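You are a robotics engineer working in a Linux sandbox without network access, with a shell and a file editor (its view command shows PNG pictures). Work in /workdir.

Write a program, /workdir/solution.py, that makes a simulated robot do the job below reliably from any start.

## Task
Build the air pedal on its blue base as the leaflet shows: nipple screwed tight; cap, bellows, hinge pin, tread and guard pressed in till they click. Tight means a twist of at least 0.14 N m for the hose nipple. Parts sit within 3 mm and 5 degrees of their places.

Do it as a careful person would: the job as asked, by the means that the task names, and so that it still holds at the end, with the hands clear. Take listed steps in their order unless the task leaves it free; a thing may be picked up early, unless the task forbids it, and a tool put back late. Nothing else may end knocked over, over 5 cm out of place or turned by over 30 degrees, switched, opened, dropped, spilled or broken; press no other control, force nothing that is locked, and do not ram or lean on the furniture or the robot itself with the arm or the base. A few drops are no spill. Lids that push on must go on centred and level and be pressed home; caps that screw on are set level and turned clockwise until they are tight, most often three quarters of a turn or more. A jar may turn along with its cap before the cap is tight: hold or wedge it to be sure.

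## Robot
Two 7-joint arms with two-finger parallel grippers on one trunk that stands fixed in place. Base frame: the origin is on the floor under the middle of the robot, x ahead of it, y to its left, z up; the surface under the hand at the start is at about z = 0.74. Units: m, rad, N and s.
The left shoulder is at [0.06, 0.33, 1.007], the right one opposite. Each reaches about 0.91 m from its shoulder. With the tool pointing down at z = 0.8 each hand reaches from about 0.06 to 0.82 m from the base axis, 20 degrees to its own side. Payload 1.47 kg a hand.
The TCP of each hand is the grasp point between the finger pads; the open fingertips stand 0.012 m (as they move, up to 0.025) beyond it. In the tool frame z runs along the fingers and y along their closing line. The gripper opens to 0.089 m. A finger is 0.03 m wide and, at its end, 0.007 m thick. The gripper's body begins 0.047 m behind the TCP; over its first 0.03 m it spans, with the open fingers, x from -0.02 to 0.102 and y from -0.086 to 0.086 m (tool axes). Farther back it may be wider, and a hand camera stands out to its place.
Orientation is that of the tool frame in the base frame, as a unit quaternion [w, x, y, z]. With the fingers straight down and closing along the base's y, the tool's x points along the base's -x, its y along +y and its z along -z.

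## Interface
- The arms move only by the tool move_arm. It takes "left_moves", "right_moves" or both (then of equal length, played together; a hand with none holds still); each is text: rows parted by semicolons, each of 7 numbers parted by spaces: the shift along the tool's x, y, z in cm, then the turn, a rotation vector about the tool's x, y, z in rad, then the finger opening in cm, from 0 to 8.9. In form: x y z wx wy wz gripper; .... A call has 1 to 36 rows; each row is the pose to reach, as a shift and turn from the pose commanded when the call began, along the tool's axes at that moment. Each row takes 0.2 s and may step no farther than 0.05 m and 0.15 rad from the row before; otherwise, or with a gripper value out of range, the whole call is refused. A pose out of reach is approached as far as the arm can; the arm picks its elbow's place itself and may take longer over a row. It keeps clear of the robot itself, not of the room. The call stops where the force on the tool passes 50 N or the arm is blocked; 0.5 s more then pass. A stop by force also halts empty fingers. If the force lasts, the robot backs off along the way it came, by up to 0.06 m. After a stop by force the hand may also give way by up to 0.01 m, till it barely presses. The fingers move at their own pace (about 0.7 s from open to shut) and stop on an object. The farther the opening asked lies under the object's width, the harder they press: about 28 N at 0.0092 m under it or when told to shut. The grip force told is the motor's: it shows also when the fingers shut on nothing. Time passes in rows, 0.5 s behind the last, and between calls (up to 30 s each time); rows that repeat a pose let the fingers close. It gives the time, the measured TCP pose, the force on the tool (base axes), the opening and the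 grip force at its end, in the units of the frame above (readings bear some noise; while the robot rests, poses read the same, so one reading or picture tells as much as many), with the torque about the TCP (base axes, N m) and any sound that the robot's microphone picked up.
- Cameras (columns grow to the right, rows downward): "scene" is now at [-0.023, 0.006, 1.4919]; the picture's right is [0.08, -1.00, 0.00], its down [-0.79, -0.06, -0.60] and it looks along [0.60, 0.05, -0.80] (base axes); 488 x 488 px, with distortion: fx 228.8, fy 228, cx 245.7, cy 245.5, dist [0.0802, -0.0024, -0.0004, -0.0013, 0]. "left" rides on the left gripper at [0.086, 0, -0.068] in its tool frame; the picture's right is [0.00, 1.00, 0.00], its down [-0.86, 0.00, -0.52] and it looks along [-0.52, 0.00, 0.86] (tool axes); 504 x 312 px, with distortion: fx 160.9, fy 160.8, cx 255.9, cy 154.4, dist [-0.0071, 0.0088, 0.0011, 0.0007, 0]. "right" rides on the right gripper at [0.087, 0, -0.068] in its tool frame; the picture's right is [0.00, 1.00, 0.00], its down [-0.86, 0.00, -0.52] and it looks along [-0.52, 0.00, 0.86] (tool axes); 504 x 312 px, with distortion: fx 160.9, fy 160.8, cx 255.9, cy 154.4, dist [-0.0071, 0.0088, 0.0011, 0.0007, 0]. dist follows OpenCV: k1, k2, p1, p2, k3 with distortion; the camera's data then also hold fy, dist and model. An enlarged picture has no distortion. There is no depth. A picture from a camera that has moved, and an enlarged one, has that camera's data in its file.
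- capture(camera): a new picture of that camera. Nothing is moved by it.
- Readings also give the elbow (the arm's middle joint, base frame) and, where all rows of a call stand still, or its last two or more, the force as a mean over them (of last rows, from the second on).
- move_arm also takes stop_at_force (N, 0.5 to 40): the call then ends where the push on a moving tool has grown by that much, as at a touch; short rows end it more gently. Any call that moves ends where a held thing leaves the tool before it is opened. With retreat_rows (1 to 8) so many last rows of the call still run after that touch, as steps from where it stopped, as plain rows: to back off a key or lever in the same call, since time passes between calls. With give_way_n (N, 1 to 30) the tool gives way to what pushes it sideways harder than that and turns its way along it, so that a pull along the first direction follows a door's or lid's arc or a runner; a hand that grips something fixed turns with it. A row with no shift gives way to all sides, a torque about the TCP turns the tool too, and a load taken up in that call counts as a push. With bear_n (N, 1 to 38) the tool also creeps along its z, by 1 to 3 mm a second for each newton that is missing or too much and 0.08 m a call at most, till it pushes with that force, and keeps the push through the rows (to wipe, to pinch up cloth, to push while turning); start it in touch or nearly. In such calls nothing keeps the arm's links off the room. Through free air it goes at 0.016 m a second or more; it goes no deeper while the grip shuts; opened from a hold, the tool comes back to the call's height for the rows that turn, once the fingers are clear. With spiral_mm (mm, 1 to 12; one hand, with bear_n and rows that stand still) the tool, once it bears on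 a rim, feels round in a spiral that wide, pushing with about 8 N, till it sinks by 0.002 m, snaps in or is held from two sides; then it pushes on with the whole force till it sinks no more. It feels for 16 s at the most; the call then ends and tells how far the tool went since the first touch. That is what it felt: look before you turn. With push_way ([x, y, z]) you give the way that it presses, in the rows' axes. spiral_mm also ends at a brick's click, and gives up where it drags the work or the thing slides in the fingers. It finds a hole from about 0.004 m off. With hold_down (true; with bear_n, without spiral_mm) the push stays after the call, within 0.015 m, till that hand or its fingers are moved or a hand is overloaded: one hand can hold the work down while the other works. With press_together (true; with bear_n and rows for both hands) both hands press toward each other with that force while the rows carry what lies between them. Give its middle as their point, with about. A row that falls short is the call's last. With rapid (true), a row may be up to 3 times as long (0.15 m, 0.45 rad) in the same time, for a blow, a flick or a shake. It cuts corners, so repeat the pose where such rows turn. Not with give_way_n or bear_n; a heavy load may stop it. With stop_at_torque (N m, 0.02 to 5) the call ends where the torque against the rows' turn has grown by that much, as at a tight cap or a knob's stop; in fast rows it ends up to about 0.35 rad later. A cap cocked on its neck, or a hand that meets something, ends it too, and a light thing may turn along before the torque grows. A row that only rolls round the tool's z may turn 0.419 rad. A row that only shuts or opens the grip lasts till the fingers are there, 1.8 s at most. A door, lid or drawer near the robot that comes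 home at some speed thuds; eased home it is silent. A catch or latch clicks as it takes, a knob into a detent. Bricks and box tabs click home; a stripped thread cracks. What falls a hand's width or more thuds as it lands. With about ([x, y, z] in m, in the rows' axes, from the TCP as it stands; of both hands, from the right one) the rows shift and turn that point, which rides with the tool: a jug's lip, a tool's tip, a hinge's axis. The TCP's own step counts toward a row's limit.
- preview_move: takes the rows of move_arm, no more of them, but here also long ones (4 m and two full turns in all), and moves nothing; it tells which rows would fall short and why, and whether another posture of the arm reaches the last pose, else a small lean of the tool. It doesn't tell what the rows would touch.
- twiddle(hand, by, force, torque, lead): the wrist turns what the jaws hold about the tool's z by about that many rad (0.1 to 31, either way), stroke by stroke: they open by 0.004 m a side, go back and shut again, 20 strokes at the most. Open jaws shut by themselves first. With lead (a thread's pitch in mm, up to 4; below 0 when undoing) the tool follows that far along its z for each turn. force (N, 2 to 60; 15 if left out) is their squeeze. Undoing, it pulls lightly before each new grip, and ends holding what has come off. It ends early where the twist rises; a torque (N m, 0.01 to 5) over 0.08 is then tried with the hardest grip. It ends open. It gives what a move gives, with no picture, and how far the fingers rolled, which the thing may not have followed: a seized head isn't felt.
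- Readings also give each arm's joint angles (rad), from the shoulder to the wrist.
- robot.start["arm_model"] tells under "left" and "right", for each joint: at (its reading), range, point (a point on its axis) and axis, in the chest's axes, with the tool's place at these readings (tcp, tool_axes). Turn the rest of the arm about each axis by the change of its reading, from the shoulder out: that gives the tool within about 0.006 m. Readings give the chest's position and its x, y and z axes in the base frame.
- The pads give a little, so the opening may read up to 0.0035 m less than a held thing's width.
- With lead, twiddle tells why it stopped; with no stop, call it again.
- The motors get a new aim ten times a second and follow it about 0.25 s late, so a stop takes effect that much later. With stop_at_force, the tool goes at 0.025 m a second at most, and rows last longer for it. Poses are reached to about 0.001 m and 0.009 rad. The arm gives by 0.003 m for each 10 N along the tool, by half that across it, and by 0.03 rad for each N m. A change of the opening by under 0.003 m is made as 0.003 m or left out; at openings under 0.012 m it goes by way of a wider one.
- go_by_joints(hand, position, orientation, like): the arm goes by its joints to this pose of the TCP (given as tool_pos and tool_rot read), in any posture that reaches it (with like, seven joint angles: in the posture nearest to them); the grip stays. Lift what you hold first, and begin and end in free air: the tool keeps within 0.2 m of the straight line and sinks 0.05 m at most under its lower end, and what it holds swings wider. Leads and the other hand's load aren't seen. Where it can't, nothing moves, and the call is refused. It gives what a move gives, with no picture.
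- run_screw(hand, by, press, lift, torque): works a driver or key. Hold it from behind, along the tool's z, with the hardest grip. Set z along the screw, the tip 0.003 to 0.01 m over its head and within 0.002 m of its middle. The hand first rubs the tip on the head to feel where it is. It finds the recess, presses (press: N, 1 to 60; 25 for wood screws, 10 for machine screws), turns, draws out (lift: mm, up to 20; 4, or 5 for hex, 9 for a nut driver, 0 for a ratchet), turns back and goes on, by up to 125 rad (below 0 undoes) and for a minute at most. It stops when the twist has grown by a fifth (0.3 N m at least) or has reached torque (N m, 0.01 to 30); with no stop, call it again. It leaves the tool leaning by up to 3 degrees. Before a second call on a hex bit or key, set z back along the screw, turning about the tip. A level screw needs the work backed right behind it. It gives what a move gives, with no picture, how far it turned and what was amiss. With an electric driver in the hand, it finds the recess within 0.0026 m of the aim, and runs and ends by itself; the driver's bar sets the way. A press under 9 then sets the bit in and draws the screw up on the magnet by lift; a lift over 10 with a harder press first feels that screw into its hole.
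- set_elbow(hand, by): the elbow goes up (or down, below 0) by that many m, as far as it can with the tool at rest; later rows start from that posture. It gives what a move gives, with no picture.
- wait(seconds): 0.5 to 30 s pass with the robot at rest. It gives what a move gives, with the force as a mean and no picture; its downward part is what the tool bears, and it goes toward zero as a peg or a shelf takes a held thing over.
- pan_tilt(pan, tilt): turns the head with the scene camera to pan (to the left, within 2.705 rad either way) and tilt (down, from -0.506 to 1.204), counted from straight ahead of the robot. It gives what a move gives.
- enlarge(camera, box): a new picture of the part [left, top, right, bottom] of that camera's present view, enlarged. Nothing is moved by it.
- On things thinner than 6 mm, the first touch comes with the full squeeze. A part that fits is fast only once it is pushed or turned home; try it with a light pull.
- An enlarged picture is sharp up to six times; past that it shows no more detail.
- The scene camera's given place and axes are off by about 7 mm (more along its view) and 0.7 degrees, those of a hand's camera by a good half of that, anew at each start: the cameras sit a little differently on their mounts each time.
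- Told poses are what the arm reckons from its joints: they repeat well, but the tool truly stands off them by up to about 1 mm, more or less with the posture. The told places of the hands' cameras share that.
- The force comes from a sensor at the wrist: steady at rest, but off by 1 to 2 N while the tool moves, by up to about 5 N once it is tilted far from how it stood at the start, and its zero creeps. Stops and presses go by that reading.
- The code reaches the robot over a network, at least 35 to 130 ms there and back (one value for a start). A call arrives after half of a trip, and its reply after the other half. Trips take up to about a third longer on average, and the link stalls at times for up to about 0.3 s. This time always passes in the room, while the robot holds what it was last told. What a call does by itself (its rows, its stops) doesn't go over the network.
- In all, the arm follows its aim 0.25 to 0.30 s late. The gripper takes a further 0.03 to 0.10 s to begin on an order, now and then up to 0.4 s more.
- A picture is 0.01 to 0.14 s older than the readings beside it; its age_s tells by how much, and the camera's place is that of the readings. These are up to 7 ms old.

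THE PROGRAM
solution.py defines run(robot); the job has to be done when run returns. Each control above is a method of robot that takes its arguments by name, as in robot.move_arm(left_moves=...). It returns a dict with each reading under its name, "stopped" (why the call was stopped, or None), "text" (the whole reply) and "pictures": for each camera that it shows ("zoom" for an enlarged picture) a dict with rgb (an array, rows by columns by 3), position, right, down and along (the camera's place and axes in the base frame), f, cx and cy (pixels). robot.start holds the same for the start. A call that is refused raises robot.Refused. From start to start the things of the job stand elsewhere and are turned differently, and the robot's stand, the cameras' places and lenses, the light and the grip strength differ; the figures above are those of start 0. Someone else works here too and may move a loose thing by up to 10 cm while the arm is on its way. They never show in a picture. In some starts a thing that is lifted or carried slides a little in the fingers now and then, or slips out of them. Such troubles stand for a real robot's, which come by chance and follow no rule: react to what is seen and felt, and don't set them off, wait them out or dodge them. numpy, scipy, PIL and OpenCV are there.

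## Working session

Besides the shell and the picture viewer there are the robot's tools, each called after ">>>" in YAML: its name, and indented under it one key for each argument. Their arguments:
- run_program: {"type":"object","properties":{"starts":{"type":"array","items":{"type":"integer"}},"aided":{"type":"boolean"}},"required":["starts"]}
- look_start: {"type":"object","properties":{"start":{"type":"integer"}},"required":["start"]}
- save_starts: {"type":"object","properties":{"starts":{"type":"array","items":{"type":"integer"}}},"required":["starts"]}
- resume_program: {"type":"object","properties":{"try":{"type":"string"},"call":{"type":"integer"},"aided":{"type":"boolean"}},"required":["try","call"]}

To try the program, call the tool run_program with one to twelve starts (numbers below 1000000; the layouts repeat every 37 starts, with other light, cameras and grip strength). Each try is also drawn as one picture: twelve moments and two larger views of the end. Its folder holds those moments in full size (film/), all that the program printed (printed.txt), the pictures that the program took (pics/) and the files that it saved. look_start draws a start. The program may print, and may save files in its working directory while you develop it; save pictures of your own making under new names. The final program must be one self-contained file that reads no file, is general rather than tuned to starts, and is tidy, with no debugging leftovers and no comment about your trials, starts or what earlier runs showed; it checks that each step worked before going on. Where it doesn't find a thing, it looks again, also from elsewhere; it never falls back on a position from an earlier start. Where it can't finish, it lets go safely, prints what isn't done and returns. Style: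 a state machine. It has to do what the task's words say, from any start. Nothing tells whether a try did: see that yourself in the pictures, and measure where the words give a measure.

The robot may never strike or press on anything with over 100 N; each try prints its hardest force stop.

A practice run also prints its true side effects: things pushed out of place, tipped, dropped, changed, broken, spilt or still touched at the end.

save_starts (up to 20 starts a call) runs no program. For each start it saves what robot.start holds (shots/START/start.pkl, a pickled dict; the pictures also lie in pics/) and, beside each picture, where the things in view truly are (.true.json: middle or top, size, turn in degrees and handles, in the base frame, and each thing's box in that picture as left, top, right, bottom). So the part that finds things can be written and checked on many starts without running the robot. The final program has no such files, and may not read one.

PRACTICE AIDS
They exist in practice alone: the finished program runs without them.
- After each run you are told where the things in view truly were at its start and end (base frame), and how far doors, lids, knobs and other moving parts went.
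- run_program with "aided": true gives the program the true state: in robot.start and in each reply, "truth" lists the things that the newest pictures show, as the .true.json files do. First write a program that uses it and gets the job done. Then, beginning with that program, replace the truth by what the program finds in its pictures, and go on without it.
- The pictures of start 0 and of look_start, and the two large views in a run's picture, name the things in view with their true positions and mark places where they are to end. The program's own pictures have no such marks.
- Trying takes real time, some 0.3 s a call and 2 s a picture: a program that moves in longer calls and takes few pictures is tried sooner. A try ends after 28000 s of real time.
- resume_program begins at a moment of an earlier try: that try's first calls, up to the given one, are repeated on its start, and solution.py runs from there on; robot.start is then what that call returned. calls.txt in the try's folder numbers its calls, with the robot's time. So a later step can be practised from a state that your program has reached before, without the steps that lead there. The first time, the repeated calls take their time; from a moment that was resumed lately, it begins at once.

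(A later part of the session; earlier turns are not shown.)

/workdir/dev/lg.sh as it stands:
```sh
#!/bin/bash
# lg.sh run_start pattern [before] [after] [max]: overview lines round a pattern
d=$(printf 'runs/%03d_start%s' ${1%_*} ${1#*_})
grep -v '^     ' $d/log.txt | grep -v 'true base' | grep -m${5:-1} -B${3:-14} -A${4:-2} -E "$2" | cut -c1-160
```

```bash
cd /workdir; dev/lg.sh 35_1 'pin does not' 36 0 | awk '!/short/ || ++n%2' | cut -c1-110; for s in 2 5; do echo; dev/lg.sh 35_$s 'tread does not' 36 0 | awk '!/short/ || ++n%2' | cut -c1-110; done; echo;  dev/lg.sh 35_12 'nipple does not' 36 0 | awk '!/short/ || ++n%2' | cut -c1-110
```

```text
   base v79 left [0.79] at [592.7 49.9 740.0] -0.7 moved [-0.0 0.1 0.2][0.0 -0.1 -0.0]
   refine v79 sits treadle 0.89 [0.7 0.0 1.0][-0.1 -0.4 0.0]
SURVEY step 6 pin  [calls 333 views 80 real 1029s] l tilt 0 yaw 179 camv
   base v80 scene [0.81] at [593.6 51.1 740.2] -0.3 moved [0.9 1.2 0.2][-0.0 0.0 0.4]
TAKE step 6 pin  [calls 334 views 82 real 1036s] l tilt 0 yaw 90 camv
   plan pin right cost 0.46 w 16 tilt 3 yaw 64 cam^ 
    ~ true pin [586.0 -120.0 757.0] yaw -98.0 tilt 90 mine [586.2 -120.1 755.1]
   seek v82 right pin 0.90 at [586.8 -119.3 755.0] moved [0.6 0.8 -0.1][0.1 0.1 1.4]
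    ~ true pin [586.0 -120.0 757.0] yaw -98.0 tilt 90 mine [586.8 -119.3 755.0]
   refine v83 take_state pin 0.62 [-0.8 0.3 -0.4][0.1 0.0 0.9]
   refine v83 take_state pin 0.52 [-0.8 0.4 -0.5][0.1 0.0 0.9]
SEAT step 6 pin  [calls 343 views 84 real 1061s] r tilt 3 yaw 67 cam^
    ~ true pin [519.0 -41.0 815.0] yaw 112.0 tilt 93 mine [519.4 -39.8 812.3]
   load v84 pin 0.62/0.62 in tool [-0.6 0.3 -1.0][0.0 -0.3 0.1]
   base v84 right [0.73] at [594.6 51.0 740.4] -0.3 moved [0.9 -0.1 0.2][-0.0 -0.1 0.0]
    ~ true pin [519.0 -40.0 774.0] yaw 117.0 tilt 93 mine [519.1 -38.5 772.3]
   load v85 pin 0.66/0.66 in tool [0.3 -0.0 0.5][-0.0 0.1 -0.0]
   base v85 right [0.67] at [594.3 50.7 740.1] -0.4 moved [-0.2 -0.3 -0.3][-0.1 0.0 -0.1]
   push depth 91.4 limit 8 -> went 6.6 side [0.6 -0.0 -1.2] force 8.1 clicks 0
   short 76.9 off [1.7 -0.0 -1.8][-0.5 0.0 -0.3]
   push depth 91.4 limit 8 -> went 8.5 side [0.5 -0.0 -1.2] force 8.8 clicks 0
   short 75.5 off [2.7 -0.0 -1.3][-0.7 0.0 -0.1]
   push depth 91.4 limit 8 -> went 8.9 side [-0.3 0.0 -2.3] force 10.9 clicks 0
   short 75.3 off [-1.5 0.0 -2.2][-0.4 0.0 -0.3]
   push depth 91.4 limit 8 -> went 8.5 side [0.4 -0.0 -1.9] force 11.0 clicks 0
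   short 75.0 off [0.1 -0.0 -4.0][-0.4 0.0 -0.2]
   push depth 91.4 limit 8 -> went 11.0 side [0.5 -0.0 -1.0] force 9.4 clicks 0
   short 72.7 off [0.4 -0.0 -0.2][-0.4 0.0 -0.2]
   push depth 91.4 limit 8 -> went 11.4 side [-0.2 0.0 -1.5] force 9.6 clicks 0
   short 72.2 off [0.3 -0.0 -2.5][-0.4 0.0 -0.3]
!! SETBACK the pin does not go in

SURVEY step 7 tread  [calls 450 views 93 real 1157s] l tilt 0 yaw 90 camv
   base v93 scene [0.79] at [695.5 -45.1 740.2] -1.2 moved [-1.3 3.0 0.3][0.1 0.1 -1.8]
TAKE step 7 tread  [calls 452 views 95 real 1166s] l tilt 0 yaw 90 camv
   plan tread right cost 0.40 w 48 tilt 18 yaw -21 camv 
    ~ true tread [493.0 144.0 753.0] yaw 71.0 tilt 13 mine [488.6 146.2 757.3]
   seek v95 right tread 0.96 at [487.6 146.9 749.4] moved [-0.9 0.7 -7.8][5.8 3.5 3.3]
    ~ true tread [493.0 144.0 753.0] yaw 71.0 tilt 13 mine [487.6 146.9 749.4]
   refine v96 take_state tread 0.69 [-0.2 0.2 -0.1][0.0 0.3 -0.1]
   refine v96 take_state tread 0.66 [-0.3 0.2 -0.1][0.1 0.2 -0.1]
SEAT step 7 tread  [calls 461 views 97 real 1186s] r tilt 12 yaw -19 camv
    ~ true tread [672.0 -45.0 826.0] yaw -91.0 tilt 2 mine [679.5 -44.6 825.6]
   load v97 tread 0.43/0.43 in tool [0.0 0.0 0.0][0.0 0.0 0.0]
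   base v97 right [0.82] at [695.4 -44.9 740.0] -1.3 moved [-0.1 0.2 -0.2][-0.1 -0.0 -0.1]
   refine v97 align treadle 0.79 [0.2 0.5 0.1][-0.0 -0.3 0.1]
    ~ true tread [671.0 -45.0 794.0] yaw -91.0 tilt 2 mine [678.0 -44.0 793.5]
   load v98 tread 0.49/0.49 in tool [0.0 0.0 0.0][-0.0 -0.0 -0.0]
   base v98 right [0.76] at [695.4 -45.3 740.0] -1.3 moved [0.0 -0.4 -0.1][-0.0 -0.0 0.0]
   refine v98 align treadle 0.72 [0.1 0.6 0.2][-0.0 -0.4 0.1]
   push depth 16.0 limit 4 -> went 2.3 side [-0.1 0.1 0.0] force 5.3 clicks 3
   short 4.9 off [0.1 0.3 0.0][0.1 0.3 0.2]
   push depth 16.0 limit 4 -> went 2.9 side [-0.3 0.0 0.0] force 4.7 clicks 3
   short 4.9 off [1.6 0.6 0.0][0.1 0.2 0.2]
   push depth 16.0 limit 4 -> went 2.7 side [0.3 0.4 0.0] force 5.0 clicks 3
   short 4.9 off [-1.3 0.5 0.0][-0.4 0.3 -0.2]
   push depth 16.0 limit 4 -> went 2.8 side [0.0 0.0 0.0] force 4.3 clicks 3
   short 5.0 off [0.3 -1.5 0.0][0.1 0.2 0.2]
   push depth 16.0 limit 4 -> went 2.8 side [0.2 -0.2 0.0] force 4.9 clicks 3
   short 5.0 off [0.7 1.7 0.0][0.1 0.3 0.2]
   push depth 16.0 limit 4 -> went 2.7 side [0.4 0.2 0.0] force 5.2 clicks 3
   short 5.0 off [0.7 -0.3 0.0][0.1 0.3 -0.3]
!! SETBACK the tread does not go in

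    ~ true tread [422.0 119.0 746.0] yaw -176.0 tilt 0 mine [419.5 118.0 744.7]
   seek v76 left tread 1.21 at [421.4 120.5 744.4] moved [2.0 2.5 -0.4][-0.2 -0.0 -0.8]
    ~ true tread [422.0 119.0 746.0] yaw -176.0 tilt 0 mine [421.4 120.5 744.4]
   refine v77 take_state tread 0.96 [-0.1 0.2 -0.1][0.0 -0.0 0.0]
   refine v77 take_state tread 0.94 [-0.1 0.1 -0.0][-0.0 -0.0 0.0]
SEAT step 7 tread  [calls 406 views 78 real 1057s] l tilt 0 yaw 93 camv
    ~ true tread [577.0 -49.0 822.0] yaw -91.0 tilt 1 mine [576.0 -48.4 825.2]
   load v78 tread 0.36/0.36 in tool [0.0 0.0 0.0][0.0 0.0 0.0]
   base v78 left [0.78] at [592.5 -49.3 739.8] -1.8 moved [-0.3 -0.6 -0.3][0.1 -0.1 -0.9]
   refine v78 align treadle 0.79 [0.2 0.6 0.1][-0.0 -0.3 0.1]
    ~ true tread [577.0 -49.0 790.0] yaw -92.0 tilt 1 mine [575.9 -48.2 793.3]
   load v79 tread 0.59/0.59 in tool [0.7 0.4 0.6][-0.0 -0.2 0.1]
   base v79 left [0.74] at [592.6 -49.1 740.0] -1.7 moved [0.0 0.2 0.2][-0.0 -0.0 0.1]
   refine v79 align treadle 0.76 [-0.0 -0.6 0.1][0.0 -0.5 0.1]
    ~ true tread [576.0 -50.0 791.0] yaw -92.0 tilt 1 mine [576.3 -49.6 793.5]
   load v80 tread 0.66/0.66 in tool [-0.1 -0.3 -0.3][0.0 -0.0 0.0]
   base v80 left [0.73] at [592.7 -49.3 740.2] -1.7 moved [0.1 -0.2 0.2][0.0 0.0 0.0]
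   refine v80 align treadle 0.76 [0.2 -0.6 0.3][0.0 -0.4 0.0]
   push depth 16.0 limit 4 -> went 3.7 side [1.5 -0.3 0.0] force 5.2 clicks 2
   short 4.8 off [0.5 0.0 0.0][-0.2 0.2 -0.1]
   push depth 16.0 limit 4 -> went 3.0 side [-0.9 0.8 0.0] force 5.3 clicks 2
   short 4.7 off [1.1 0.4 -0.0][0.2 -0.0 -0.1]
   push depth 16.0 limit 4 -> went 1.7 side [-0.1 0.0 0.0] force 4.5 clicks 2
   short 6.6 off [-1.5 -0.6 -0.0][-0.3 -0.0 0.5]
   push depth 16.0 limit 4 -> went 2.5 side [0.1 -0.4 0.0] force 4.9 clicks 2
   short 6.7 off [0.2 -2.5 0.0][-0.3 0.1 0.0]
   push depth 16.0 limit 4 -> went 4.2 side [0.5 -0.6 0.0] force 4.9 clicks 2
   short 4.8 off [0.7 0.5 -0.0][0.2 -0.3 0.0]
   push depth 16.0 limit 4 -> went 3.6 side [-0.1 0.9 0.0] force 4.7 clicks 2
   short 5.0 off [0.6 0.2 -0.0][-0.2 -0.1 -0.1]
!! SETBACK the tread does not go in

   seek v29 scene nipple 1.01 at [754.4 -212.8 752.2] moved [2.2 0.0 0.0][0.0 0.0 3.4]
TAKE step 0 nipple  [calls 28 views 30 real 311s] r tilt 0 yaw -90 camv
   plan nipple right cost 1.28 w 24 tilt 45 yaw 153 cam^ 
    ~ true nipple [753.0 -214.0 752.0] yaw -116.0 tilt 90 mine [754.4 -212.8 752.2]
   seek v30 right nipple 0.90 at [754.0 -212.8 752.4] moved [-0.4 0.0 0.2][0.0 0.0 1.1]
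    ~ true nipple [753.0 -214.0 752.0] yaw -116.0 tilt 90 mine [754.0 -212.8 752.4]
   refine v31 take_state nipple 0.76 [-0.2 0.0 0.2][-0.0 -0.1 -0.0]
   refine v31 take_state nipple 0.70 [-0.2 0.0 0.4][-0.0 -0.1 -0.0]
SEAT step 0 nipple  [calls 37 views 32 real 337s] r tilt 45 yaw 154 cam^
    ~ true nipple [724.0 3.0 817.0] yaw -101.0 tilt 1 mine [724.3 1.8 819.1]
   load v32 nipple 0.62/0.62 in tool [0.6 0.0 0.7][-0.0 -0.1 0.0]
   base v32 right [0.69] at [644.5 1.0 740.2] 0.2 moved [-0.3 -0.4 0.2][0.0 -0.1 0.0]
    ~ true nipple [723.0 3.0 784.0] yaw -102.0 tilt 1 mine [722.9 0.9 785.7]
   load v33 nipple 0.61/0.61 in tool [0.6 -0.3 0.6][0.0 -0.1 -0.0]
   base v33 right [0.61] at [643.9 2.6 739.8] 0.6 moved [-0.6 1.5 -0.3][0.0 0.1 0.4]
    ~ true nipple [723.0 5.0 784.0] yaw -101.0 tilt 1 mine [722.8 3.3 785.3]
   load v34 nipple 0.64/0.64 in tool [-0.1 -0.4 -0.1][0.0 0.0 -0.0]
   base v34 right [0.65] at [644.3 2.3 740.2] 0.5 moved [0.3 -0.3 0.4][0.0 -0.1 -0.1]
   push depth 22.0 limit 4 -> went 5.0 side [0.3 0.4 0.0] force 4.2 clicks 0
   short 9.6 off [0.4 0.7 -0.0][0.2 -0.1 -0.0]
   push depth 22.0 limit 4 -> went 5.4 side [0.4 0.1 0.0] force 5.0 clicks 0
   short 9.6 off [1.9 1.1 -0.0][0.2 -0.2 -0.0]
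   push depth 22.0 limit 4 -> went 4.5 side [0.4 0.0 0.0] force 4.2 clicks 0
   short 9.7 off [-1.2 -0.6 -0.0][0.1 -0.1 -0.0]
   push depth 22.0 limit 4 -> went 5.0 side [0.0 0.4 0.0] force 4.8 clicks 0
   short 9.6 off [0.7 -1.1 -0.0][0.3 0.1 0.0]
   push depth 22.0 limit 4 -> went 4.5 side [-0.1 0.0 0.0] force 4.0 clicks 0
   short 9.7 off [0.2 2.0 -0.0][0.2 -0.2 -0.0]
   push depth 22.0 limit 4 -> went 4.5 side [0.5 -0.1 0.0] force 4.2 clicks 0
   short 9.7 off [0.6 0.0 -0.0][0.2 -0.3 -0.0]
!! SETBACK the nipple does not go in
```

```bash
cd /workdir; grep -E 'true base|calibrate' runs/035_start12/log.txt | head -14; python3 dev/ov.py 35_12 3 1.2 31 33 34 35_2:95 96 35_1:83
```

```text
    ~ true base [644.0 0.0 763.0] yaw -90.0 tilt 0 
    ~ true base [644.0 0.0 763.0] yaw -90.0 tilt 0 
    ~ true base [644.0 0.0 763.0] yaw -90.0 tilt 0 
   calibrate left 0.74 mount [1.1 -0.8 -0.4][0.41 -0.02 -0.12] base [643.4 0.9 740.0]
    ~ true base [644.0 0.0 763.0] yaw -90.0 tilt 0 
    ~ true base [644.0 0.0 763.0] yaw -90.0 tilt 0 
    ~ true base [644.0 0.0 763.0] yaw -90.0 tilt 0 
   calibrate right 0.78 mount [3.5 1.0 3.9][0.52 -0.39 -0.16] base [644.8 1.5 740.0]
   calibrate scene 0.80 mount [-2.8 1.2 -1.1][0.21 -0.32 -0.01] base [644.8 1.5 740.0]
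    ~ true base [644.0 0.0 763.0] yaw -90.0 tilt 0 
    ~ true base [644.0 0.0 763.0] yaw -90.0 tilt 0 
    ~ true base [644.0 0.0 763.0] yaw -90.0 tilt 0 
    ~ true base [644.0 0.0 763.0] yaw -90.0 tilt 0 
    ~ true base [644.0 0.0 763.0] yaw -90.0 tilt 0 
```

View /tmp/m.png

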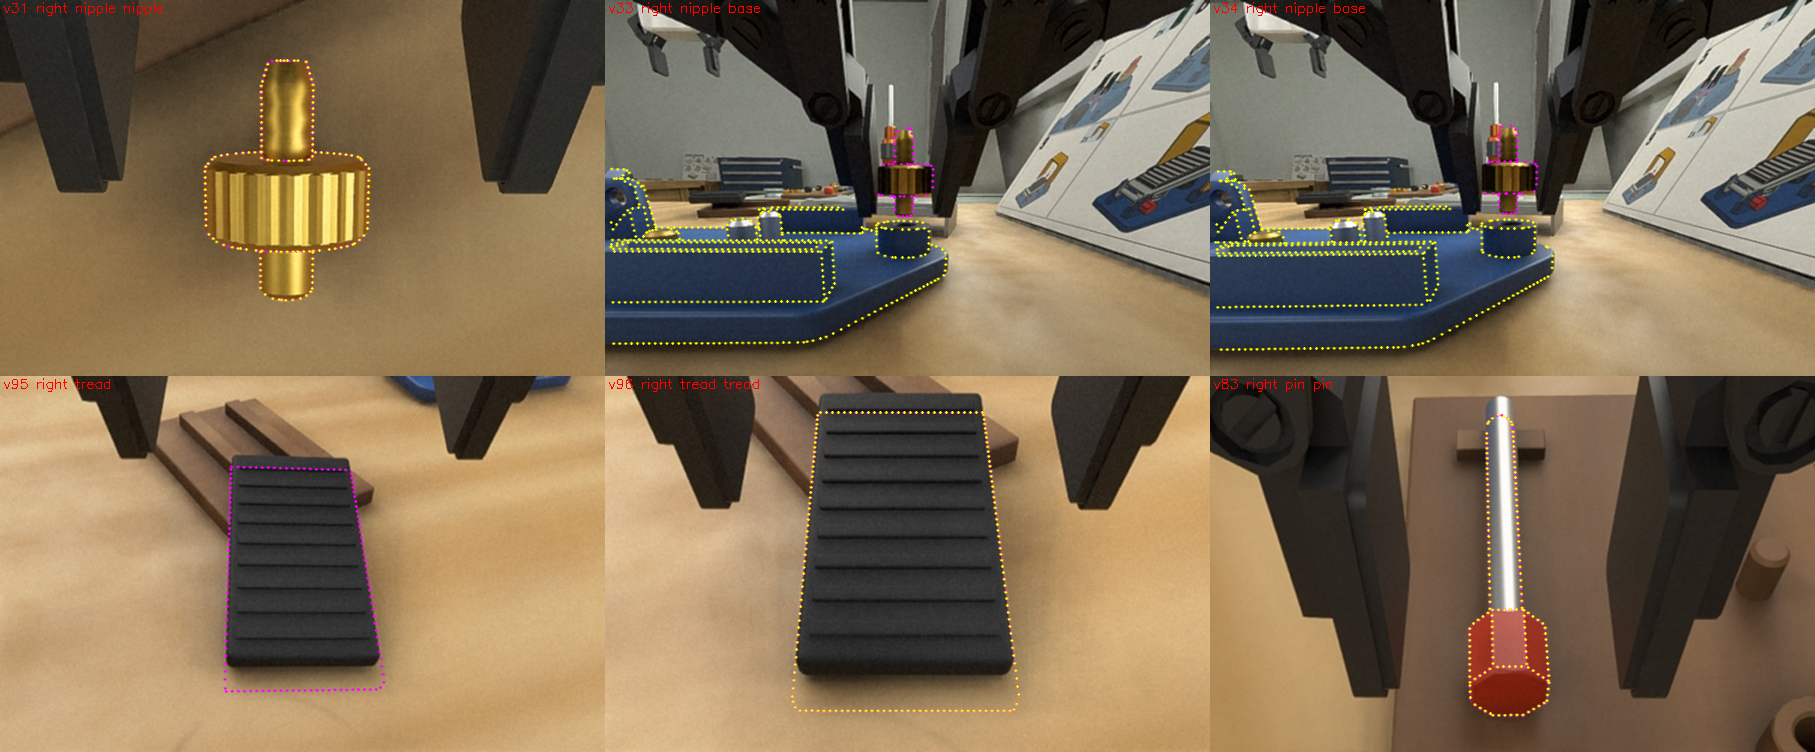

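```bash
cd /workdir; wc -l src/*; cat src/a_geom.py src/b_shapes.py src/c_arm.py
```

```text
   352 src/a_geom.py
   108 src/b_shapes.py
   198 src/c_arm.py
   494 src/d_plan.py
    31 src/e_camera.py
   192 src/f_sight.py
   231 src/g_survey.py
   487 src/h_job.py
  2093 total
import collections
import contextlib
import enum
import functools
import itertools

import cv2
import numpy as np
from scipy.spatial import ConvexHull
from scipy.spatial.transform import Rotation

MM = 0.001
UP = np.array([0.0, 0.0, 1.0])
rad = np.radians


# ----------------------------------------------------------------------------
# Rigid motions (4 x 4 matrices) and convex solids
# ----------------------------------------------------------------------------

def rot(w):
    return Rotation.from_rotvec(w).as_matrix()


def rotvec(R):
    return Rotation.from_matrix(R).as_rotvec()


def rot_x(a):
    c, s = np.cos(a), np.sin(a)
    return np.array([[1, 0, 0], [0, c, -s], [0, s, c]])


def rot_y(a):
    c, s = np.cos(a), np.sin(a)
    return np.array([[c, 0, s], [0, 1, 0], [-s, 0, c]])


def rot_z(a):
    c, s = np.cos(a), np.sin(a)
    return np.array([[c, -s, 0], [s, c, 0], [0, 0, 1]])


def frame(p=(0, 0, 0), R=None):
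    T = np.eye(4)
    T[:3, 3] = p
    if R is not None:
        T[:3, :3] = R
    return T


def inv(T):
    return frame(-T[:3, :3].T @ T[:3, 3], T[:3, :3].T)


def carry(T, points):
    return np.asarray(points, float) @ T[:3, :3].T + T[:3, 3]


def shifted(T, d):
    T = T.copy()
    T[..., :3, 3] += d
    return T


def turned(T, w, centre):
    """T turned by the rotation vector w about a point, both in the outer frame."""
    R = rot(w)
    return frame(centre + R @ (T[:3, 3] - centre), R @ T[:3, :3])


def unit(v):
    v = np.asarray(v, float)
    return v / (np.linalg.norm(v, axis=-1, keepdims=True) + 1e-12)


def heading(v):
    return np.arctan2(v[1], v[0])


def wrap(a):
    return (a + np.pi) % (2 * np.pi) - np.pi


def angle(u, v):
    return np.arccos(np.clip(unit(u) @ unit(v), -1, 1))


def swing(u, v):
    """The shortest rotation vector that takes direction u to direction v."""
    return unit(np.cross(u, v)) * angle(u, v)


class Solid:
    """A convex body given by its corners in mm. drawn: 2 all edges show, 1 its outline, 0 none."""

    def __init__(self, corners, drawn=2):
        self.corners = np.asarray(corners, float) * MM
        self.drawn = drawn
        hull = ConvexHull(self.corners)
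        eq = hull.equations
        self.planes = eq[np.unique(np.round(eq * [1, 1, 1, 100], 4) + 0.0, axis=0, return_index=True)[1]]
        i, k = np.nonzero(hull.neighbors > np.arange(len(eq))[:, None])
        j = hull.neighbors[i, k]
        bend = np.sum(eq[i, :3] * eq[j, :3], axis=1)
        i, j, k, bend = (a[bend < 0.9999] for a in (i, j, k, bend))
        self.edges = np.stack([hull.simplices[i, (k + 1) % 3], hull.simplices[i, (k + 2) % 3]], 1)
        self.sides = np.stack([eq[i, :3], eq[j, :3]], 1)
        self.sharp = bend < 0.85
        self.middle = (self.corners.min(0) + self.corners.max(0)) / 2
        self.half = self.corners.max(0) - self.middle
        self.radius = np.linalg.norm(self.corners - self.middle, axis=1).max()

    def gap(self, points, within):
        """How far points (3 x n) lie outside: never overstated, and closely reckoned if under within."""
        gap = np.linalg.norm(np.maximum(np.abs(points - self.middle[:, None]) - self.half[:, None], 0), axis=0)
        near = np.nonzero(gap < within)[0]
        faces = (np.ascontiguousarray(self.planes[:, :3]) @ points[:, near] + self.planes[:, 3:]).max(0)
        gap[near] = np.where(faces > 0, np.maximum(gap[near], faces), faces)
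        return gap

    def hides(self, points, eye, skin=0.00015):
        a = points @ self.planes[:, :3].T + self.planes[:, 3] + skin
        b = self.planes[:, :3] @ eye + self.planes[:, 3] + skin
        t = a / np.where(np.abs(a - b) < 1e-12, 1e-12, a - b)
        enter = np.where(a > 0, np.where(b > 0, 9.0, t), 0.0).max(1)
        leave = np.where((a <= 0) & (b > 0), t, 1.0).min(1)
        return enter < leave


class Mark:
    """A closed line (mm) on a face with the given normal, such as the rim of a hole."""

    def __init__(self, corners, normal):
        self.corners = np.asarray(corners, float) * MM
        n = len(self.corners)
        self.edges = np.stack([np.arange(n), (np.arange(n) + 1) % n], 1)
        self.normal = np.asarray(normal, float)


def ring(r, level, at=(0, 0), axis=2, n=32):
    t = (np.arange(n) + 0.5) * 2 * np.pi / n
    return np.insert(np.stack([at[0] + r * np.cos(t), at[1] + r * np.sin(t)], 1), axis, level, axis=1)


def lathe(profile, at=(0, 0), axis=2, n=32, drawn=2):
    return Solid(np.vstack([ring(r, level, at, axis, n) for r, level in profile]), drawn)


def prism(outline, low, high, axis=2, drawn=2):
    outline = np.asarray(outline, float)
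    return Solid(np.vstack([np.insert(outline, axis, level, axis=1) for level in (low, high)]), drawn)


def block(x, y, z, drawn=2):
    return Solid(list(itertools.product(x, y, z)), drawn)


def arc(at, r, start, end, n=6):
    t = rad(np.linspace(start, end, n))
    return np.stack([at[0] + r * np.cos(t), at[1] + r * np.sin(t)], 1)


class Shape:
    """A rigid thing: convex solids, and marks on their faces."""

    def __init__(self, solids, marks=()):
        self.solids, self.marks = list(solids), list(marks)
        self.corners = np.vstack([s.corners for s in self.solids + self.marks])
        self.middle = (self.corners.min(0) + self.corners.max(0)) / 2
        self.radius = np.linalg.norm(self.corners - self.middle, axis=1).max()

    def rim(self):
        """Points along the edges, some 5 mm apart."""
        ends = np.vstack([solid.corners[solid.edges] for solid in self.solids])
        points = np.vstack([np.linspace(a, b, int(np.linalg.norm(b - a) / 0.005) + 2) for a, b in ends])
        return points[np.unique(np.round(points / 0.004), axis=0, return_index=True)[1]]

    def gap(self, points, within=np.inf):
        points = np.ascontiguousarray(np.transpose(points))
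        return np.min([s.gap(points, within) for s in self.solids], axis=0)

    def hides(self, points, eye):
        hidden = np.zeros(len(points), bool)
        ray = unit(points - eye)
        for s in self.solids:
            near = ~hidden & (np.linalg.norm(np.cross(ray, s.middle - eye), axis=1) < s.radius)
            if near.any():
                hidden[near] = s.hides(points[near], eye)
        return hidden

    def seen_edges(self, eye):
        """Corner pairs of the edges that face the eye, and for outline edges their outward side."""
        pairs, outward, first = [], [], 0
        for s in self.solids:
            if s.drawn:
                ray = unit(eye - s.corners[s.edges[:, 0]])
                facing = np.einsum('eij,ej->ei', s.sides, ray)
                outline = (facing[:, 0] > 0) != (facing[:, 1] > 0)
                keep = outline | ((facing > 0.05).all(1) & s.sharp & (s.drawn == 2))
                pairs.append(s.edges[keep] + first)
                outward.append((s.sides.sum(1) * outline[:, None])[keep])
            first += len(s.corners)
        for m in self.marks:
            if unit(eye - m.corners.mean(0)) @ m.normal > 0.2:
                pairs.append(m.edges + first)
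                outward.append(np.zeros((len(m.edges), 3)))
            first += len(m.corners)
        return np.vstack(pairs), np.vstack(outward)


# ----------------------------------------------------------------------------
# Pictures
# ----------------------------------------------------------------------------

class View:
    """A picture with its camera. mount: the camera's error in its own axes (shift, turn)."""

    def __init__(self, data, mount=None):
        self.rgb = np.asarray(data['rgb'])
        self.height, self.width = self.rgb.shape[:2]
        axes = np.array([data['right'], data['down'], data['along']], float).T
        u, _, vt = np.linalg.svd(axes)
        self.told = frame(data['position'], u @ vt)
        self.f = float(data['f'])
        self.centre = np.array([data['cx'], data['cy']], float)
        self.hand = None
        self.remount(np.zeros(6) if mount is None else mount)
        self.smooth = cv2.GaussianBlur(self.rgb.astype(np.float32), (0, 0), 0.8)

    def remount(self, mount):
        self.pose = self.told @ frame(mount[:3], rot(mount[3:6]))
        self.eye = self.pose[:3, 3]

    def depth(self, points):
        return (np.asarray(points) - self.eye) @ self.pose[:3, 2]

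    def project(self, points):
        q = (np.asarray(points) - self.eye) @ self.pose[:3, :3]
        return q[..., :2] / np.maximum(q[..., 2:], 1e-3) * self.f + self.centre - 0.5

    def rays(self, pixels):
        xy = (np.asarray(pixels, float) + 0.5 - self.centre) / self.f
        return np.concatenate([xy, np.ones_like(xy[..., :1])], -1) @ self.pose[:3, :3].T

    def on_level(self, pixels, z):
        d = self.rays(pixels)
        return self.eye + d * ((z - self.eye[2]) / np.minimum(d[..., 2:], -1e-3))

    def inside(self, pixels, margin=0):
        size = np.array([self.width, self.height])
        return ((pixels >= margin) & (pixels <= size - 1 - margin)).all(-1)

    def sample(self, image, pixels):
        p = np.asarray(pixels, np.float32)
        flat = p.reshape(len(p), -1, 2)
        out = cv2.remap(image, flat[..., 0], flat[..., 1], cv2.INTER_LINEAR, borderMode=cv2.BORDER_REPLICATE)
        return out.reshape(p.shape[:-1] + image.shape[2:])


class Outline:
    """Points along the edges of a shape that a view should show."""

    def __init__(self, view, shape, pose, covers=(), spacing=5.0):
        eye = carry(inv(pose), view.eye)
        pairs, outward = shape.seen_edges(eye)
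        ends = view.project(carry(pose, shape.corners))[pairs]
        length = np.minimum(np.linalg.norm(ends[:, 1] - ends[:, 0], axis=1), 2000)
        total = np.cumsum(length)
        marks = np.arange(spacing / 2, total[-1], spacing)
        k = np.searchsorted(total, marks)
        self.pairs, self.share = pairs[k], (1 - (total[k] - marks) / length[k])[:, None]
        self.outward = outward[k]
        along = unit(ends[k, 1] - ends[k, 0])
        self.normals = along[:, ::-1] * [1, -1]
        self.points = self.on(shape.corners)
        world = carry(pose, self.points)
        self.pixels = view.project(world)
        self.keep(view.inside(self.pixels, 4) & (view.depth(world) > 0.02))
        self.keep(~shape.hides(self.points, eye))
        for other, T in covers:
            back = inv(T)
            self.keep(~other.hides(carry(back @ pose, self.points), carry(back, view.eye)))
        beyond = view.project(carry(pose, self.points + 0.0002 * self.outward)) - self.pixels
        self.normals[np.sum(beyond * self.normals, 1) < 0] *= -1

    def on(self, corners):
        return corners[self.pairs[:, 0]] * (1 - self.share) + corners[self.pairs[:, 1]] * self.share

    def keep(self, which):
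        for name in ('pairs', 'share', 'outward', 'normals', 'points', 'pixels'):
            setattr(self, name, getattr(self, name)[which])

    def slopes(self, view, reach):
        """The steps in colour along each point's normal, out to reach (pixels) and one more, and where they peak."""
        steps = np.arange(-reach - 2, reach + 3)
        along = self.normals[:, ::-1] * [1, -1]
        grid = (self.pixels[:, None, None] + steps[None, :, None, None] * self.normals[:, None, None]
                + np.array([-1.5, 0, 1.5])[None, None, :, None] * along[:, None, None])
        colour = view.sample(view.smooth, grid).mean(2) if len(grid) else np.zeros((0, len(steps), 3))
        slope = np.linalg.norm(colour[:, 2:] - colour[:, :-2], axis=2) / 2
        mid = slope[:, 1:-1]
        return slope, (mid >= slope[:, :-2]) & (mid >= slope[:, 2:])

    def search(self, view, reach):
        """Finds the nearest strong colour step across each point: sets found (pixels) and weight."""
        whole = int(np.ceil(reach))
        slope, peak = self.slopes(view, whole)
        steps = np.arange(-whole, whole + 1)
        score = peak * np.sqrt(np.minimum(slope[:, 1:-1], 25)) * np.exp(-0.5 * (steps / (0.7 * reach)) ** 2)
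        k, rows = score.argmax(1), np.arange(len(score))
        a, b, c = slope[rows, k], slope[rows, k + 1], slope[rows, k + 2]
        offset = steps[k] + np.clip(0.5 * (a - c) / np.minimum(a - 2 * b + c, -1e-6), -0.5, 0.5)
        self.found = self.pixels + offset[:, None] * self.normals
        self.weight = strength(b) * peak[rows, k]


def strength(slope):
    return np.clip((slope - 2.5) / 8, 0, 1)


def derivative(function, x):
    value = function(x)
    return value, np.stack([(function(x + 1e-5 * e) - value) / 1e-5 for e in np.eye(len(x))], 1)


def anneal(edges, J, spread):
    """The x that puts most points on edges. Each row of edges runs along a point's normal; J @ x moves the points."""
    reach, random = edges.shape[1] // 2, np.random.default_rng(0)
    rows, steps = np.arange(len(J)), np.arange(-reach, reach + 1)
    best, stray = np.zeros((1, J.shape[1])), reach / 2
    for blur in np.geomspace(max(1.0, reach / 7), 1.0, 4):
        stiffness = J.T @ J * (3 / len(J) / stray ** 2) + np.diag(np.power(spread, -2.0))
        scatter = random.standard_normal((1800, J.shape[1])) @ np.linalg.inv(np.linalg.cholesky(stiffness))
        tries = np.vstack([best, best[np.arange(1800) % len(best)] + scatter])
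        near = np.max([np.roll(edges, k, 1) * np.exp(-0.5 * (k / blur) ** 2) for k in steps[np.abs(steps) < 2.5 * blur]], 0)
        near[:, [0, -1]] = 0
        score = near[rows, np.clip(np.rint(tries @ J.T).astype(int) + reach, 0, 2 * reach)].mean(1)
        best, stray = tries[np.argsort(0.008 * np.sum((tries / spread) ** 2, 1) - score)[:25]], blur
    return best[0]


def solve(residuals, x, weight, scale, spread):
    """A robust Gauss-Newton step from x, with a Gaussian prior about zero."""
    r, J = derivative(residuals, x)
    step, stiff = np.zeros(len(x)), 1 / np.asarray(spread, float) ** 2
    for _ in range(3):
        w = weight / (1 + ((r + J @ step) / scale) ** 2) ** 2 / max(1.0, scale) ** 2
        H = J.T @ (J * w[:, None]) + np.diag(stiff)
        step = -np.linalg.solve(H, J.T @ (w * r) + stiff * x)
    return x + step


# ----------------------------------------------------------------------------
# What the things look like (mm, each in its own frame)
# ----------------------------------------------------------------------------

SIDES = (1, -1)
BOSS, STUD, POST, SLOT, HINGE = (79, 0), (-29, 0), (14, 13), (26, 48), (-74, 32)
PEG_HOLES = (29.3, 85.3)


def mirrored(half):
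    return np.vstack([half, np.asarray(half) * [1, -1]])


def oblong(x, y, z):
    return [(x[0], y[0], z), (x[1], y[0], z), (x[1], y[1], z), (x[0], y[1], z)]


def base_shape():
    """Origin under the middle of the plate, x toward the boss."""
    def plate(inset, z):
        half = np.vstack([arc((-87, 48), 12 - inset, 90, 180), arc((49, 48), 12 - inset, 50, 90, 4),
                          arc((79.5, 0), 19.5 - inset, 4, 48)])
        return np.insert(mirrored(half), 2, z, axis=1)

    solids = [Solid(np.vstack([plate(0, 2), plate(0, 10), plate(1, 11)]), 1),
              lathe([(6, 11), (6, 18.5), (4.5, 20)], STUD, drawn=1), lathe([(11.9, 11), (11.9, 23)], BOSS),
              lathe([(8, -38), (8, -36)], HINGE, axis=1)]
    marks = [Mark(ring(4.55, 23, BOSS), UP), Mark(ring(5.3, -38, HINGE, axis=1), (0, -1, 0))]
    for s in SIDES:
        solids += [lathe([(5, 11), (5, 25), (3, 27)], (POST[0], s * POST[1]), drawn=1),
                   block((-4, 56), (s * 41.5, s * 54.5), (11, 25)),
                   prism([(-87, 11), (-61, 11), (-63, 38), (-69, 42), (-79, 42), (-85, 38)], s * 30, s * 36, axis=1),
                   prism([(s * 30, 42), (s * 36, 42), (s * 36, 47)], -79, -69, axis=0)]
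        solids += [prism([(-74, 11), (-74, 13.5), (x, 27.3), (x, 11)], s * 21, s * 29.8, axis=1) for x in (-88, -60)]
        marks.append(Mark(oblong((-1.5, 53.5), (s * 44, s * 52), 25), UP))
    return Shape(solids, marks)


def treadle_shape():
    """Origin in the middle of the hinge axis, x toward the toe."""
    solids = [block((0, 114.4), (-28.9, 28.9), (8.5, 11.7), drawn=1),
              block((111.9, 114.4), (-28.4, 28.4), (-13, 8.5), drawn=1)]
    marks = [Mark(ring(4.2, 11.7, (x, 0)), UP) for x in PEG_HOLES]
    for s in SIDES:
        solids += [lathe([(13.1, s * 25.3), (13.1, s * 28.7)], axis=1),
                   block((12, 112), (s * 25.5, s * 28.7), (1, 8.5), drawn=1)]
        marks.append(Mark(ring(5, s * 28.7, axis=1), (0, s, 0)))
    return Shape(solids, marks)


def guard_shape():
    """Origin between the feet, z toward the roof, y from leg to leg."""
    solids = [block((-25, 25), (-40, 40), (92, 95))]
    for s in SIDES:
        solids += [block((-25, 25), (s * 46.5, s * 49.5), (0, 85.5)),
                   prism([(s * 49.5, 85.5), (s * 40, 95), (s * 38.7, 92), (s * 46.5, 84.2)], -25, 25, axis=0)]
    return Shape(solids)


# The round parts have z along their axis, and up once they are fitted.
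SHAPES = {
    'base': base_shape(),
    'nipple': Shape([lathe([(3, -9), (4, -8), (4, 0)], drawn=1),
                     lathe([(11, 0), (12.2, 1.3), (12.2, 10.7), (11, 12)], drawn=1),
                     lathe([(3.8, 12), (3.8, 22.5), (2.7, 26)], drawn=1)]),
    'cap': Shape([lathe([(7.4, 0), (7.4, 17), (4.5, 18.8)], drawn=1)], [Mark(ring(5.2, 0), -UP)]),
    'bellows': Shape([lathe([(19, 0), (22, 4), (22, 22), (17, 29)], drawn=1)], [Mark(ring(17, 29), UP)]),
    'spring': Shape([lathe([(8.3, 0), (8.3, 29.5)], drawn=1)], [Mark(ring(5.7, 0), -UP), Mark(ring(5.7, 29.5), UP)]),
    'treadle': treadle_shape(),
    'pin': Shape([lathe([(8.7, 0), (8.7, 15.3)], n=8), lathe([(2.2, -78.4), (3.6, -75.6), (3.6, 0)], drawn=1)]),
    'tread': Shape([block((-44, 44), (-24, 24), (2.8, 9.8), drawn=1)]
                   + [lathe([(3, 0), (4, 2.8)], (s * 28, 0), n=8, drawn=0) for s in SIDES]),
    'guard': guard_shape(),
    'board': Shape([block((-75, 75), (-55, 55), (0, 9)), lathe([(4, 9), (4, 21)], (-47, 32)),
                    lathe([(4, 9), (4, 21)], (-2, 32)), lathe([(9, 9), (9, 21)], (48, 30))]),
    'rest': Shape([block((-50, 50), (-34, 34), (0, 8))]
                  + [block((-39, 39), (s * 9, s * 17), (8, 16)) for s in SIDES]),
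    'leaflet': Shape([prism([(0, 0), (3, 0), (137, 265), (134, 265)], -210, 210, axis=1, drawn=1),
                      prism([(6, 0), (193, 0), (130, 250)], -208, 208, axis=1, drawn=0)]),
}

WIDEST = 0.089


def tip_length(opening):
    """How far the fingertips stand beyond the TCP; they swing on links 55 mm long."""
    return np.sqrt(0.055 ** 2 - (opening / 2 - 0.009) ** 2) - 0.030


def hand_balls(opening):
    """Balls (x, y, z, radius, in the tool frame) that cover the hand."""
    half, tip = opening / 2 / MM, tip_length(opening) / MM
    share = opening / WIDEST
    knuckle, elbow = np.array([half + 10, tip - 45]), np.array([45 + 34 * share, -38 - 28 * share])
    finger = list(itertools.product((-14.5, -7, 0, 7, 14.5), (half + 1, half + 5),
                                    tip - np.array([1, 6, 12, 19, 26, 32, 38]), [1]))
    finger += itertools.product((-5, 5), [half + 9.5], tip - np.array([10, 18, 26, 34]), [3])
    finger += itertools.product((-9, 0, 9), [half + 10], tip - np.array([43, 50]), [7])
    finger += [(0, *(knuckle + t * (elbow - knuckle)), 11) for t in (0.33, 0.67, 1)]
    balls = finger + [(x, -y, z, r) for x, y, z, r in finger]
    for z in (-56, -70, -88, -110, -135):
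        depth = np.interp(z, (-155, -47), (30, 13))
        balls += itertools.product((-depth, depth), (-44, -29, -15, 0, 15, 29, 44), [z], [12])
    balls += itertools.product((83, 103), (-7, 7), (-70, -91), [12])
    balls += [(70, 0, -97, 13), (52, 0, -109, 13), (0, 0, -165, 48), (0, 0, -205, 50), (0, 0, -247, 55)]
    return np.array(balls, float) * MM


# ----------------------------------------------------------------------------
# The arms
# ----------------------------------------------------------------------------

class Setback(Exception):
    """A step did not work; it may be tried again."""


class Chain:
    """The kinematics of one arm, for many postures at once."""

    EASY = np.array([0.0, 0.3, 0.0, 1.7, 0.0, 1.2, 0.0])

    def __init__(self, model, chest):
        self.rest = np.array(model['at'])
        self.low, self.high = np.array(model['range']).T
        self.points = carry(chest, model['point'])
        self.axes = unit(np.array(model['axis']) @ chest[:3, :3].T)
        u, _, vt = np.linalg.svd(np.array(model['tool_axes']).T)
        self.tool = chest @ frame(model['tcp'], u @ vt)

    def forward(self, q):
        """Tool poses, and a point on each joint's axis and that axis."""
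        T = np.tile(np.eye(4), (len(q), 1, 1))
        points, axes = [], []
        for point, axis, turn in zip(self.points, self.axes, (q - self.rest).T):
            points.append(T[:, :3, :3] @ point + T[:, :3, 3])
            axes.append(T[:, :3, :3] @ axis)
            step = np.tile(np.eye(4), (len(q), 1, 1))
            step[:, :3, :3] = rot(turn[:, None] * axis)
            step[:, :3, 3] = point - step[:, :3, :3] @ point
            T = T @ step
        return T @ self.tool, np.stack(points, 1), np.stack(axes, 1)

    def inverse(self, poses, seed=None):
        """Postures for the poses, and how strained each is (infinite where there is none)."""
        if seed is None:
            out = poses[:, :3, 3] - 0.2 * poses[:, :3, 2] - self.points[0]
            easy = np.tile(self.EASY, (len(poses), 1))
            easy[:, 0] = -np.arctan2(out[:, 1], out[:, 0])
            q = easy.copy()
            T = self.forward(q)[0]
            q[:, 6] = -rotvec(T[:, :3, :3].transpose(0, 2, 1) @ poses[:, :3, :3])[:, 2]
        else:
            easy = np.broadcast_to(seed, (len(poses), 7))
            q = easy.copy()
        for k in range(26):
            T, points, axes = self.forward(q)
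            miss = np.hstack([poses[:, :3, 3] - T[:, :3, 3],
                              0.3 * rotvec(poses[:, :3, :3] @ T[:, :3, :3].transpose(0, 2, 1))])
            J = np.concatenate([np.cross(axes, T[:, None, :3, 3] - points), 0.3 * axes], 2)
            pull = (easy - q) * [0.2, 0, 0.4, 0, 0.1, 0, 0] * (k < 16)
            want = miss - np.einsum('nji,nj->ni', J, pull)
            damping = (3e-3 if k < 8 else 1e-4) * np.eye(6)
            step = pull + (J @ np.linalg.solve(J.transpose(0, 2, 1) @ J + damping, want[..., None]))[..., 0]
            q += step / np.maximum(1, np.abs(step).max(1, keepdims=True) / 0.5)
        if seed is None:
            q = wrap(q)
        room = np.minimum(q - self.low, self.high - q).min(1)
        strain = (0.1 * np.sum((q[:, [2, 4]] / 1.5) ** 2, 1) + np.maximum(0, 0.6 - room)
                  + 2 * np.maximum(0, 1.0 - q[:, 3]) + np.maximum(0, q[:, 3] - 2.6))
        usable = (np.linalg.norm(miss, axis=1) < 3e-4) & (room > 0.1) & (q[:, 3] > 0.62)
        return q, np.where(usable, strain, np.inf)

    def link_balls(self, q):
        """Balls that cover the forearm."""
        points = self.forward(q)[1]
        share = np.linspace(0, 1, 5)[None, :, None]
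        centres = points[:, None, 5] * (1 - share) + points[:, None, 3] * share
        return np.concatenate([centres, np.full(centres.shape[:2] + (1,), 0.07)], 2)


def between(a, b, share):
    w = rotvec(a[:3, :3].T @ b[:3, :3])
    return frame(a[:3, 3] + share * (b[:3, 3] - a[:3, 3]), a[:3, :3] @ rot(share * w))


def apart(a, b):
    """The distance and the angle between two poses."""
    return np.linalg.norm(a[:3, 3] - b[:3, 3]), np.linalg.norm(rotvec(a[:3, :3].T @ b[:3, :3]))


class Arm:
    """One arm. aim is the pose that it was last told, pose the one that it reads.

    load is the thing in its fingers and hold the tool's pose in that thing's frame."""

    def __init__(self, robot, side):
        self.robot, self.side = robot, side
        start = robot.start
        chest = frame(start['chest position'], np.array(start['chest axes']).T)
        self.chain = Chain(start['arm_model'][side], chest)
        self.note(start)
        self.aim, self.asked = self.pose, WIDEST
        self.load = self.hold = self.first_hold = self.span = None
        self.clicks = 0

    def note(self, reply):
        w, x, y, z = reply[self.side + '_tool_rot']
        self.pose = frame(reply[self.side + '_tool_pos'], Rotation.from_quat([x, y, z, w]).as_matrix())
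        self.joints = np.array(reply[self.side + '_joint angles'])
        self.opening, self.squeeze = reply[self.side + '_opening'], reply[self.side + '_grasp_force']
        self.force = np.array(reply[self.side + '_contact_force'])
        self.torque = np.array(reply[self.side + '_ft_torque'])
        self.stopped, self.text = reply['stopped'], reply['text']

    def order(self, control, **arguments):
        try:
            self.note(control(**arguments))
        except self.robot.Refused as refusal:
            raise Setback('the %s arm refused: %s' % (self.side, refusal))
        self.clicks += 'snap' in self.text or 'click' in self.text
        if self.load:
            self.load.pose = self.pose @ inv(self.hold)

    def play(self, poses, openings=None, **options):
        """Plays the poses as rows. Returns False if it was stopped on the way."""
        openings = np.broadcast_to(self.asked if openings is None else openings, len(poses))
        for first in range(0, len(poses), 36):
            rows = []
            for pose, opening in zip(poses[first:first + 36], openings[first:]):
                step = inv(self.aim) @ pose
                rows.append(' '.join('%.4f' % v for v in (*step[:3, 3] * 100, *rotvec(step[:3, :3]), opening * 100)))
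            self.order(self.robot.move_arm, **{self.side + '_moves': ';'.join(rows)}, **options)
            self.asked = opening
            distance, turn = apart(pose, self.pose)
            adrift = distance > 0.012 + 0.001 * np.linalg.norm(self.force) or turn > 0.15
            self.aim = self.pose if self.stopped or adrift else pose
            if self.stopped:
                return False
        return True

    def rows_to(self, goal, pace=0.04, start=None):
        start = self.aim if start is None else start
        distance, turn = apart(start, goal)
        n = max(1, int(np.ceil(max(distance / pace, turn / 0.14))))
        return [between(start, goal, k / n) for k in range(1, n + 1)]

    def line(self, goal, opening=None, pace=0.04, dwell=0, **options):
        return self.play(self.rows_to(goal, pace) + [goal] * dwell, opening, **options)

    def steer(self, goal, **options):
        """A line that allows for how far the arm stands off its aim."""
        return self.line(goal @ inv(self.pose) @ self.aim, **options)

    def grip(self, opening):
        self.play([self.aim], opening)

    def holding(self):
        return self.squeeze > 1.2 and self.opening > 0.0015

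    def take_up(self, thing, hold, span):
        self.load, self.hold, self.first_hold, self.span = thing, hold, hold, span

    def push(self, way, depth, limit, step=0.002, backstop=None):
        """Feels forward, giving way to the sides, till a click, the depth or the force limit. Returns the force.

        The backstop is another arm that leans back against the push so as to stay where it is."""
        zero, start, clicks = self.force, self.pose[:3, 3], self.clicks
        post = backstop.pose[:3, 3] if backstop else None
        force, aside = 0.0, np.zeros(3)
        for _ in range(70):
            left = depth - (self.pose[:3, 3] - start) @ way
            if left < 0.0003 or force >= limit or self.clicks > clicks:
                break
            if not self.play([shifted(self.aim, way * min(step, left + 0.001) + 0.00015 * aside)]):
                break
            force = (zero - self.force) @ way
            aside = self.force - zero + force * way
            if backstop and force > 5:
                heard = backstop.clicks
                backstop.play([shifted(backstop.aim, np.clip(post - backstop.pose[:3, 3], -0.003, 0.003) * 0.7)])
                self.clicks += backstop.clicks - heard
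        return force

    def ease(self):
        """Takes the force off the tool without moving it away."""
        self.line(frame(self.pose[:3, 3], self.aim[:3, :3]), pace=0.01)

    def twist(self, centre):
        """The torque that the tool feels about an upright line through a point."""
        return self.torque[2] + np.cross(self.pose[:3, 3] - centre, self.force)[2]

    def swing_to(self, goal, posture):
        """Goes by the joints to a pose; where the robot declines that, in rows along the same way."""
        x, y, z, w = Rotation.from_matrix(goal[:3, :3]).as_quat()
        try:
            self.order(self.robot.go_by_joints, hand=self.side, position=goal[:3, 3].tolist(),
                       orientation=[w, x, y, z], like=posture.tolist())
        except Setback:
            rows = [self.aim]
            for pose in [*self.chain.forward(np.linspace(self.joints, posture, 9))[0][1:-1], goal]:
                rows += self.rows_to(pose, start=rows[-1])
            return self.play(rows[1:] + [goal]) and apart(self.pose, goal)[0] < 0.005
        self.aim = self.pose if self.stopped else goal
        return not self.stopped
```

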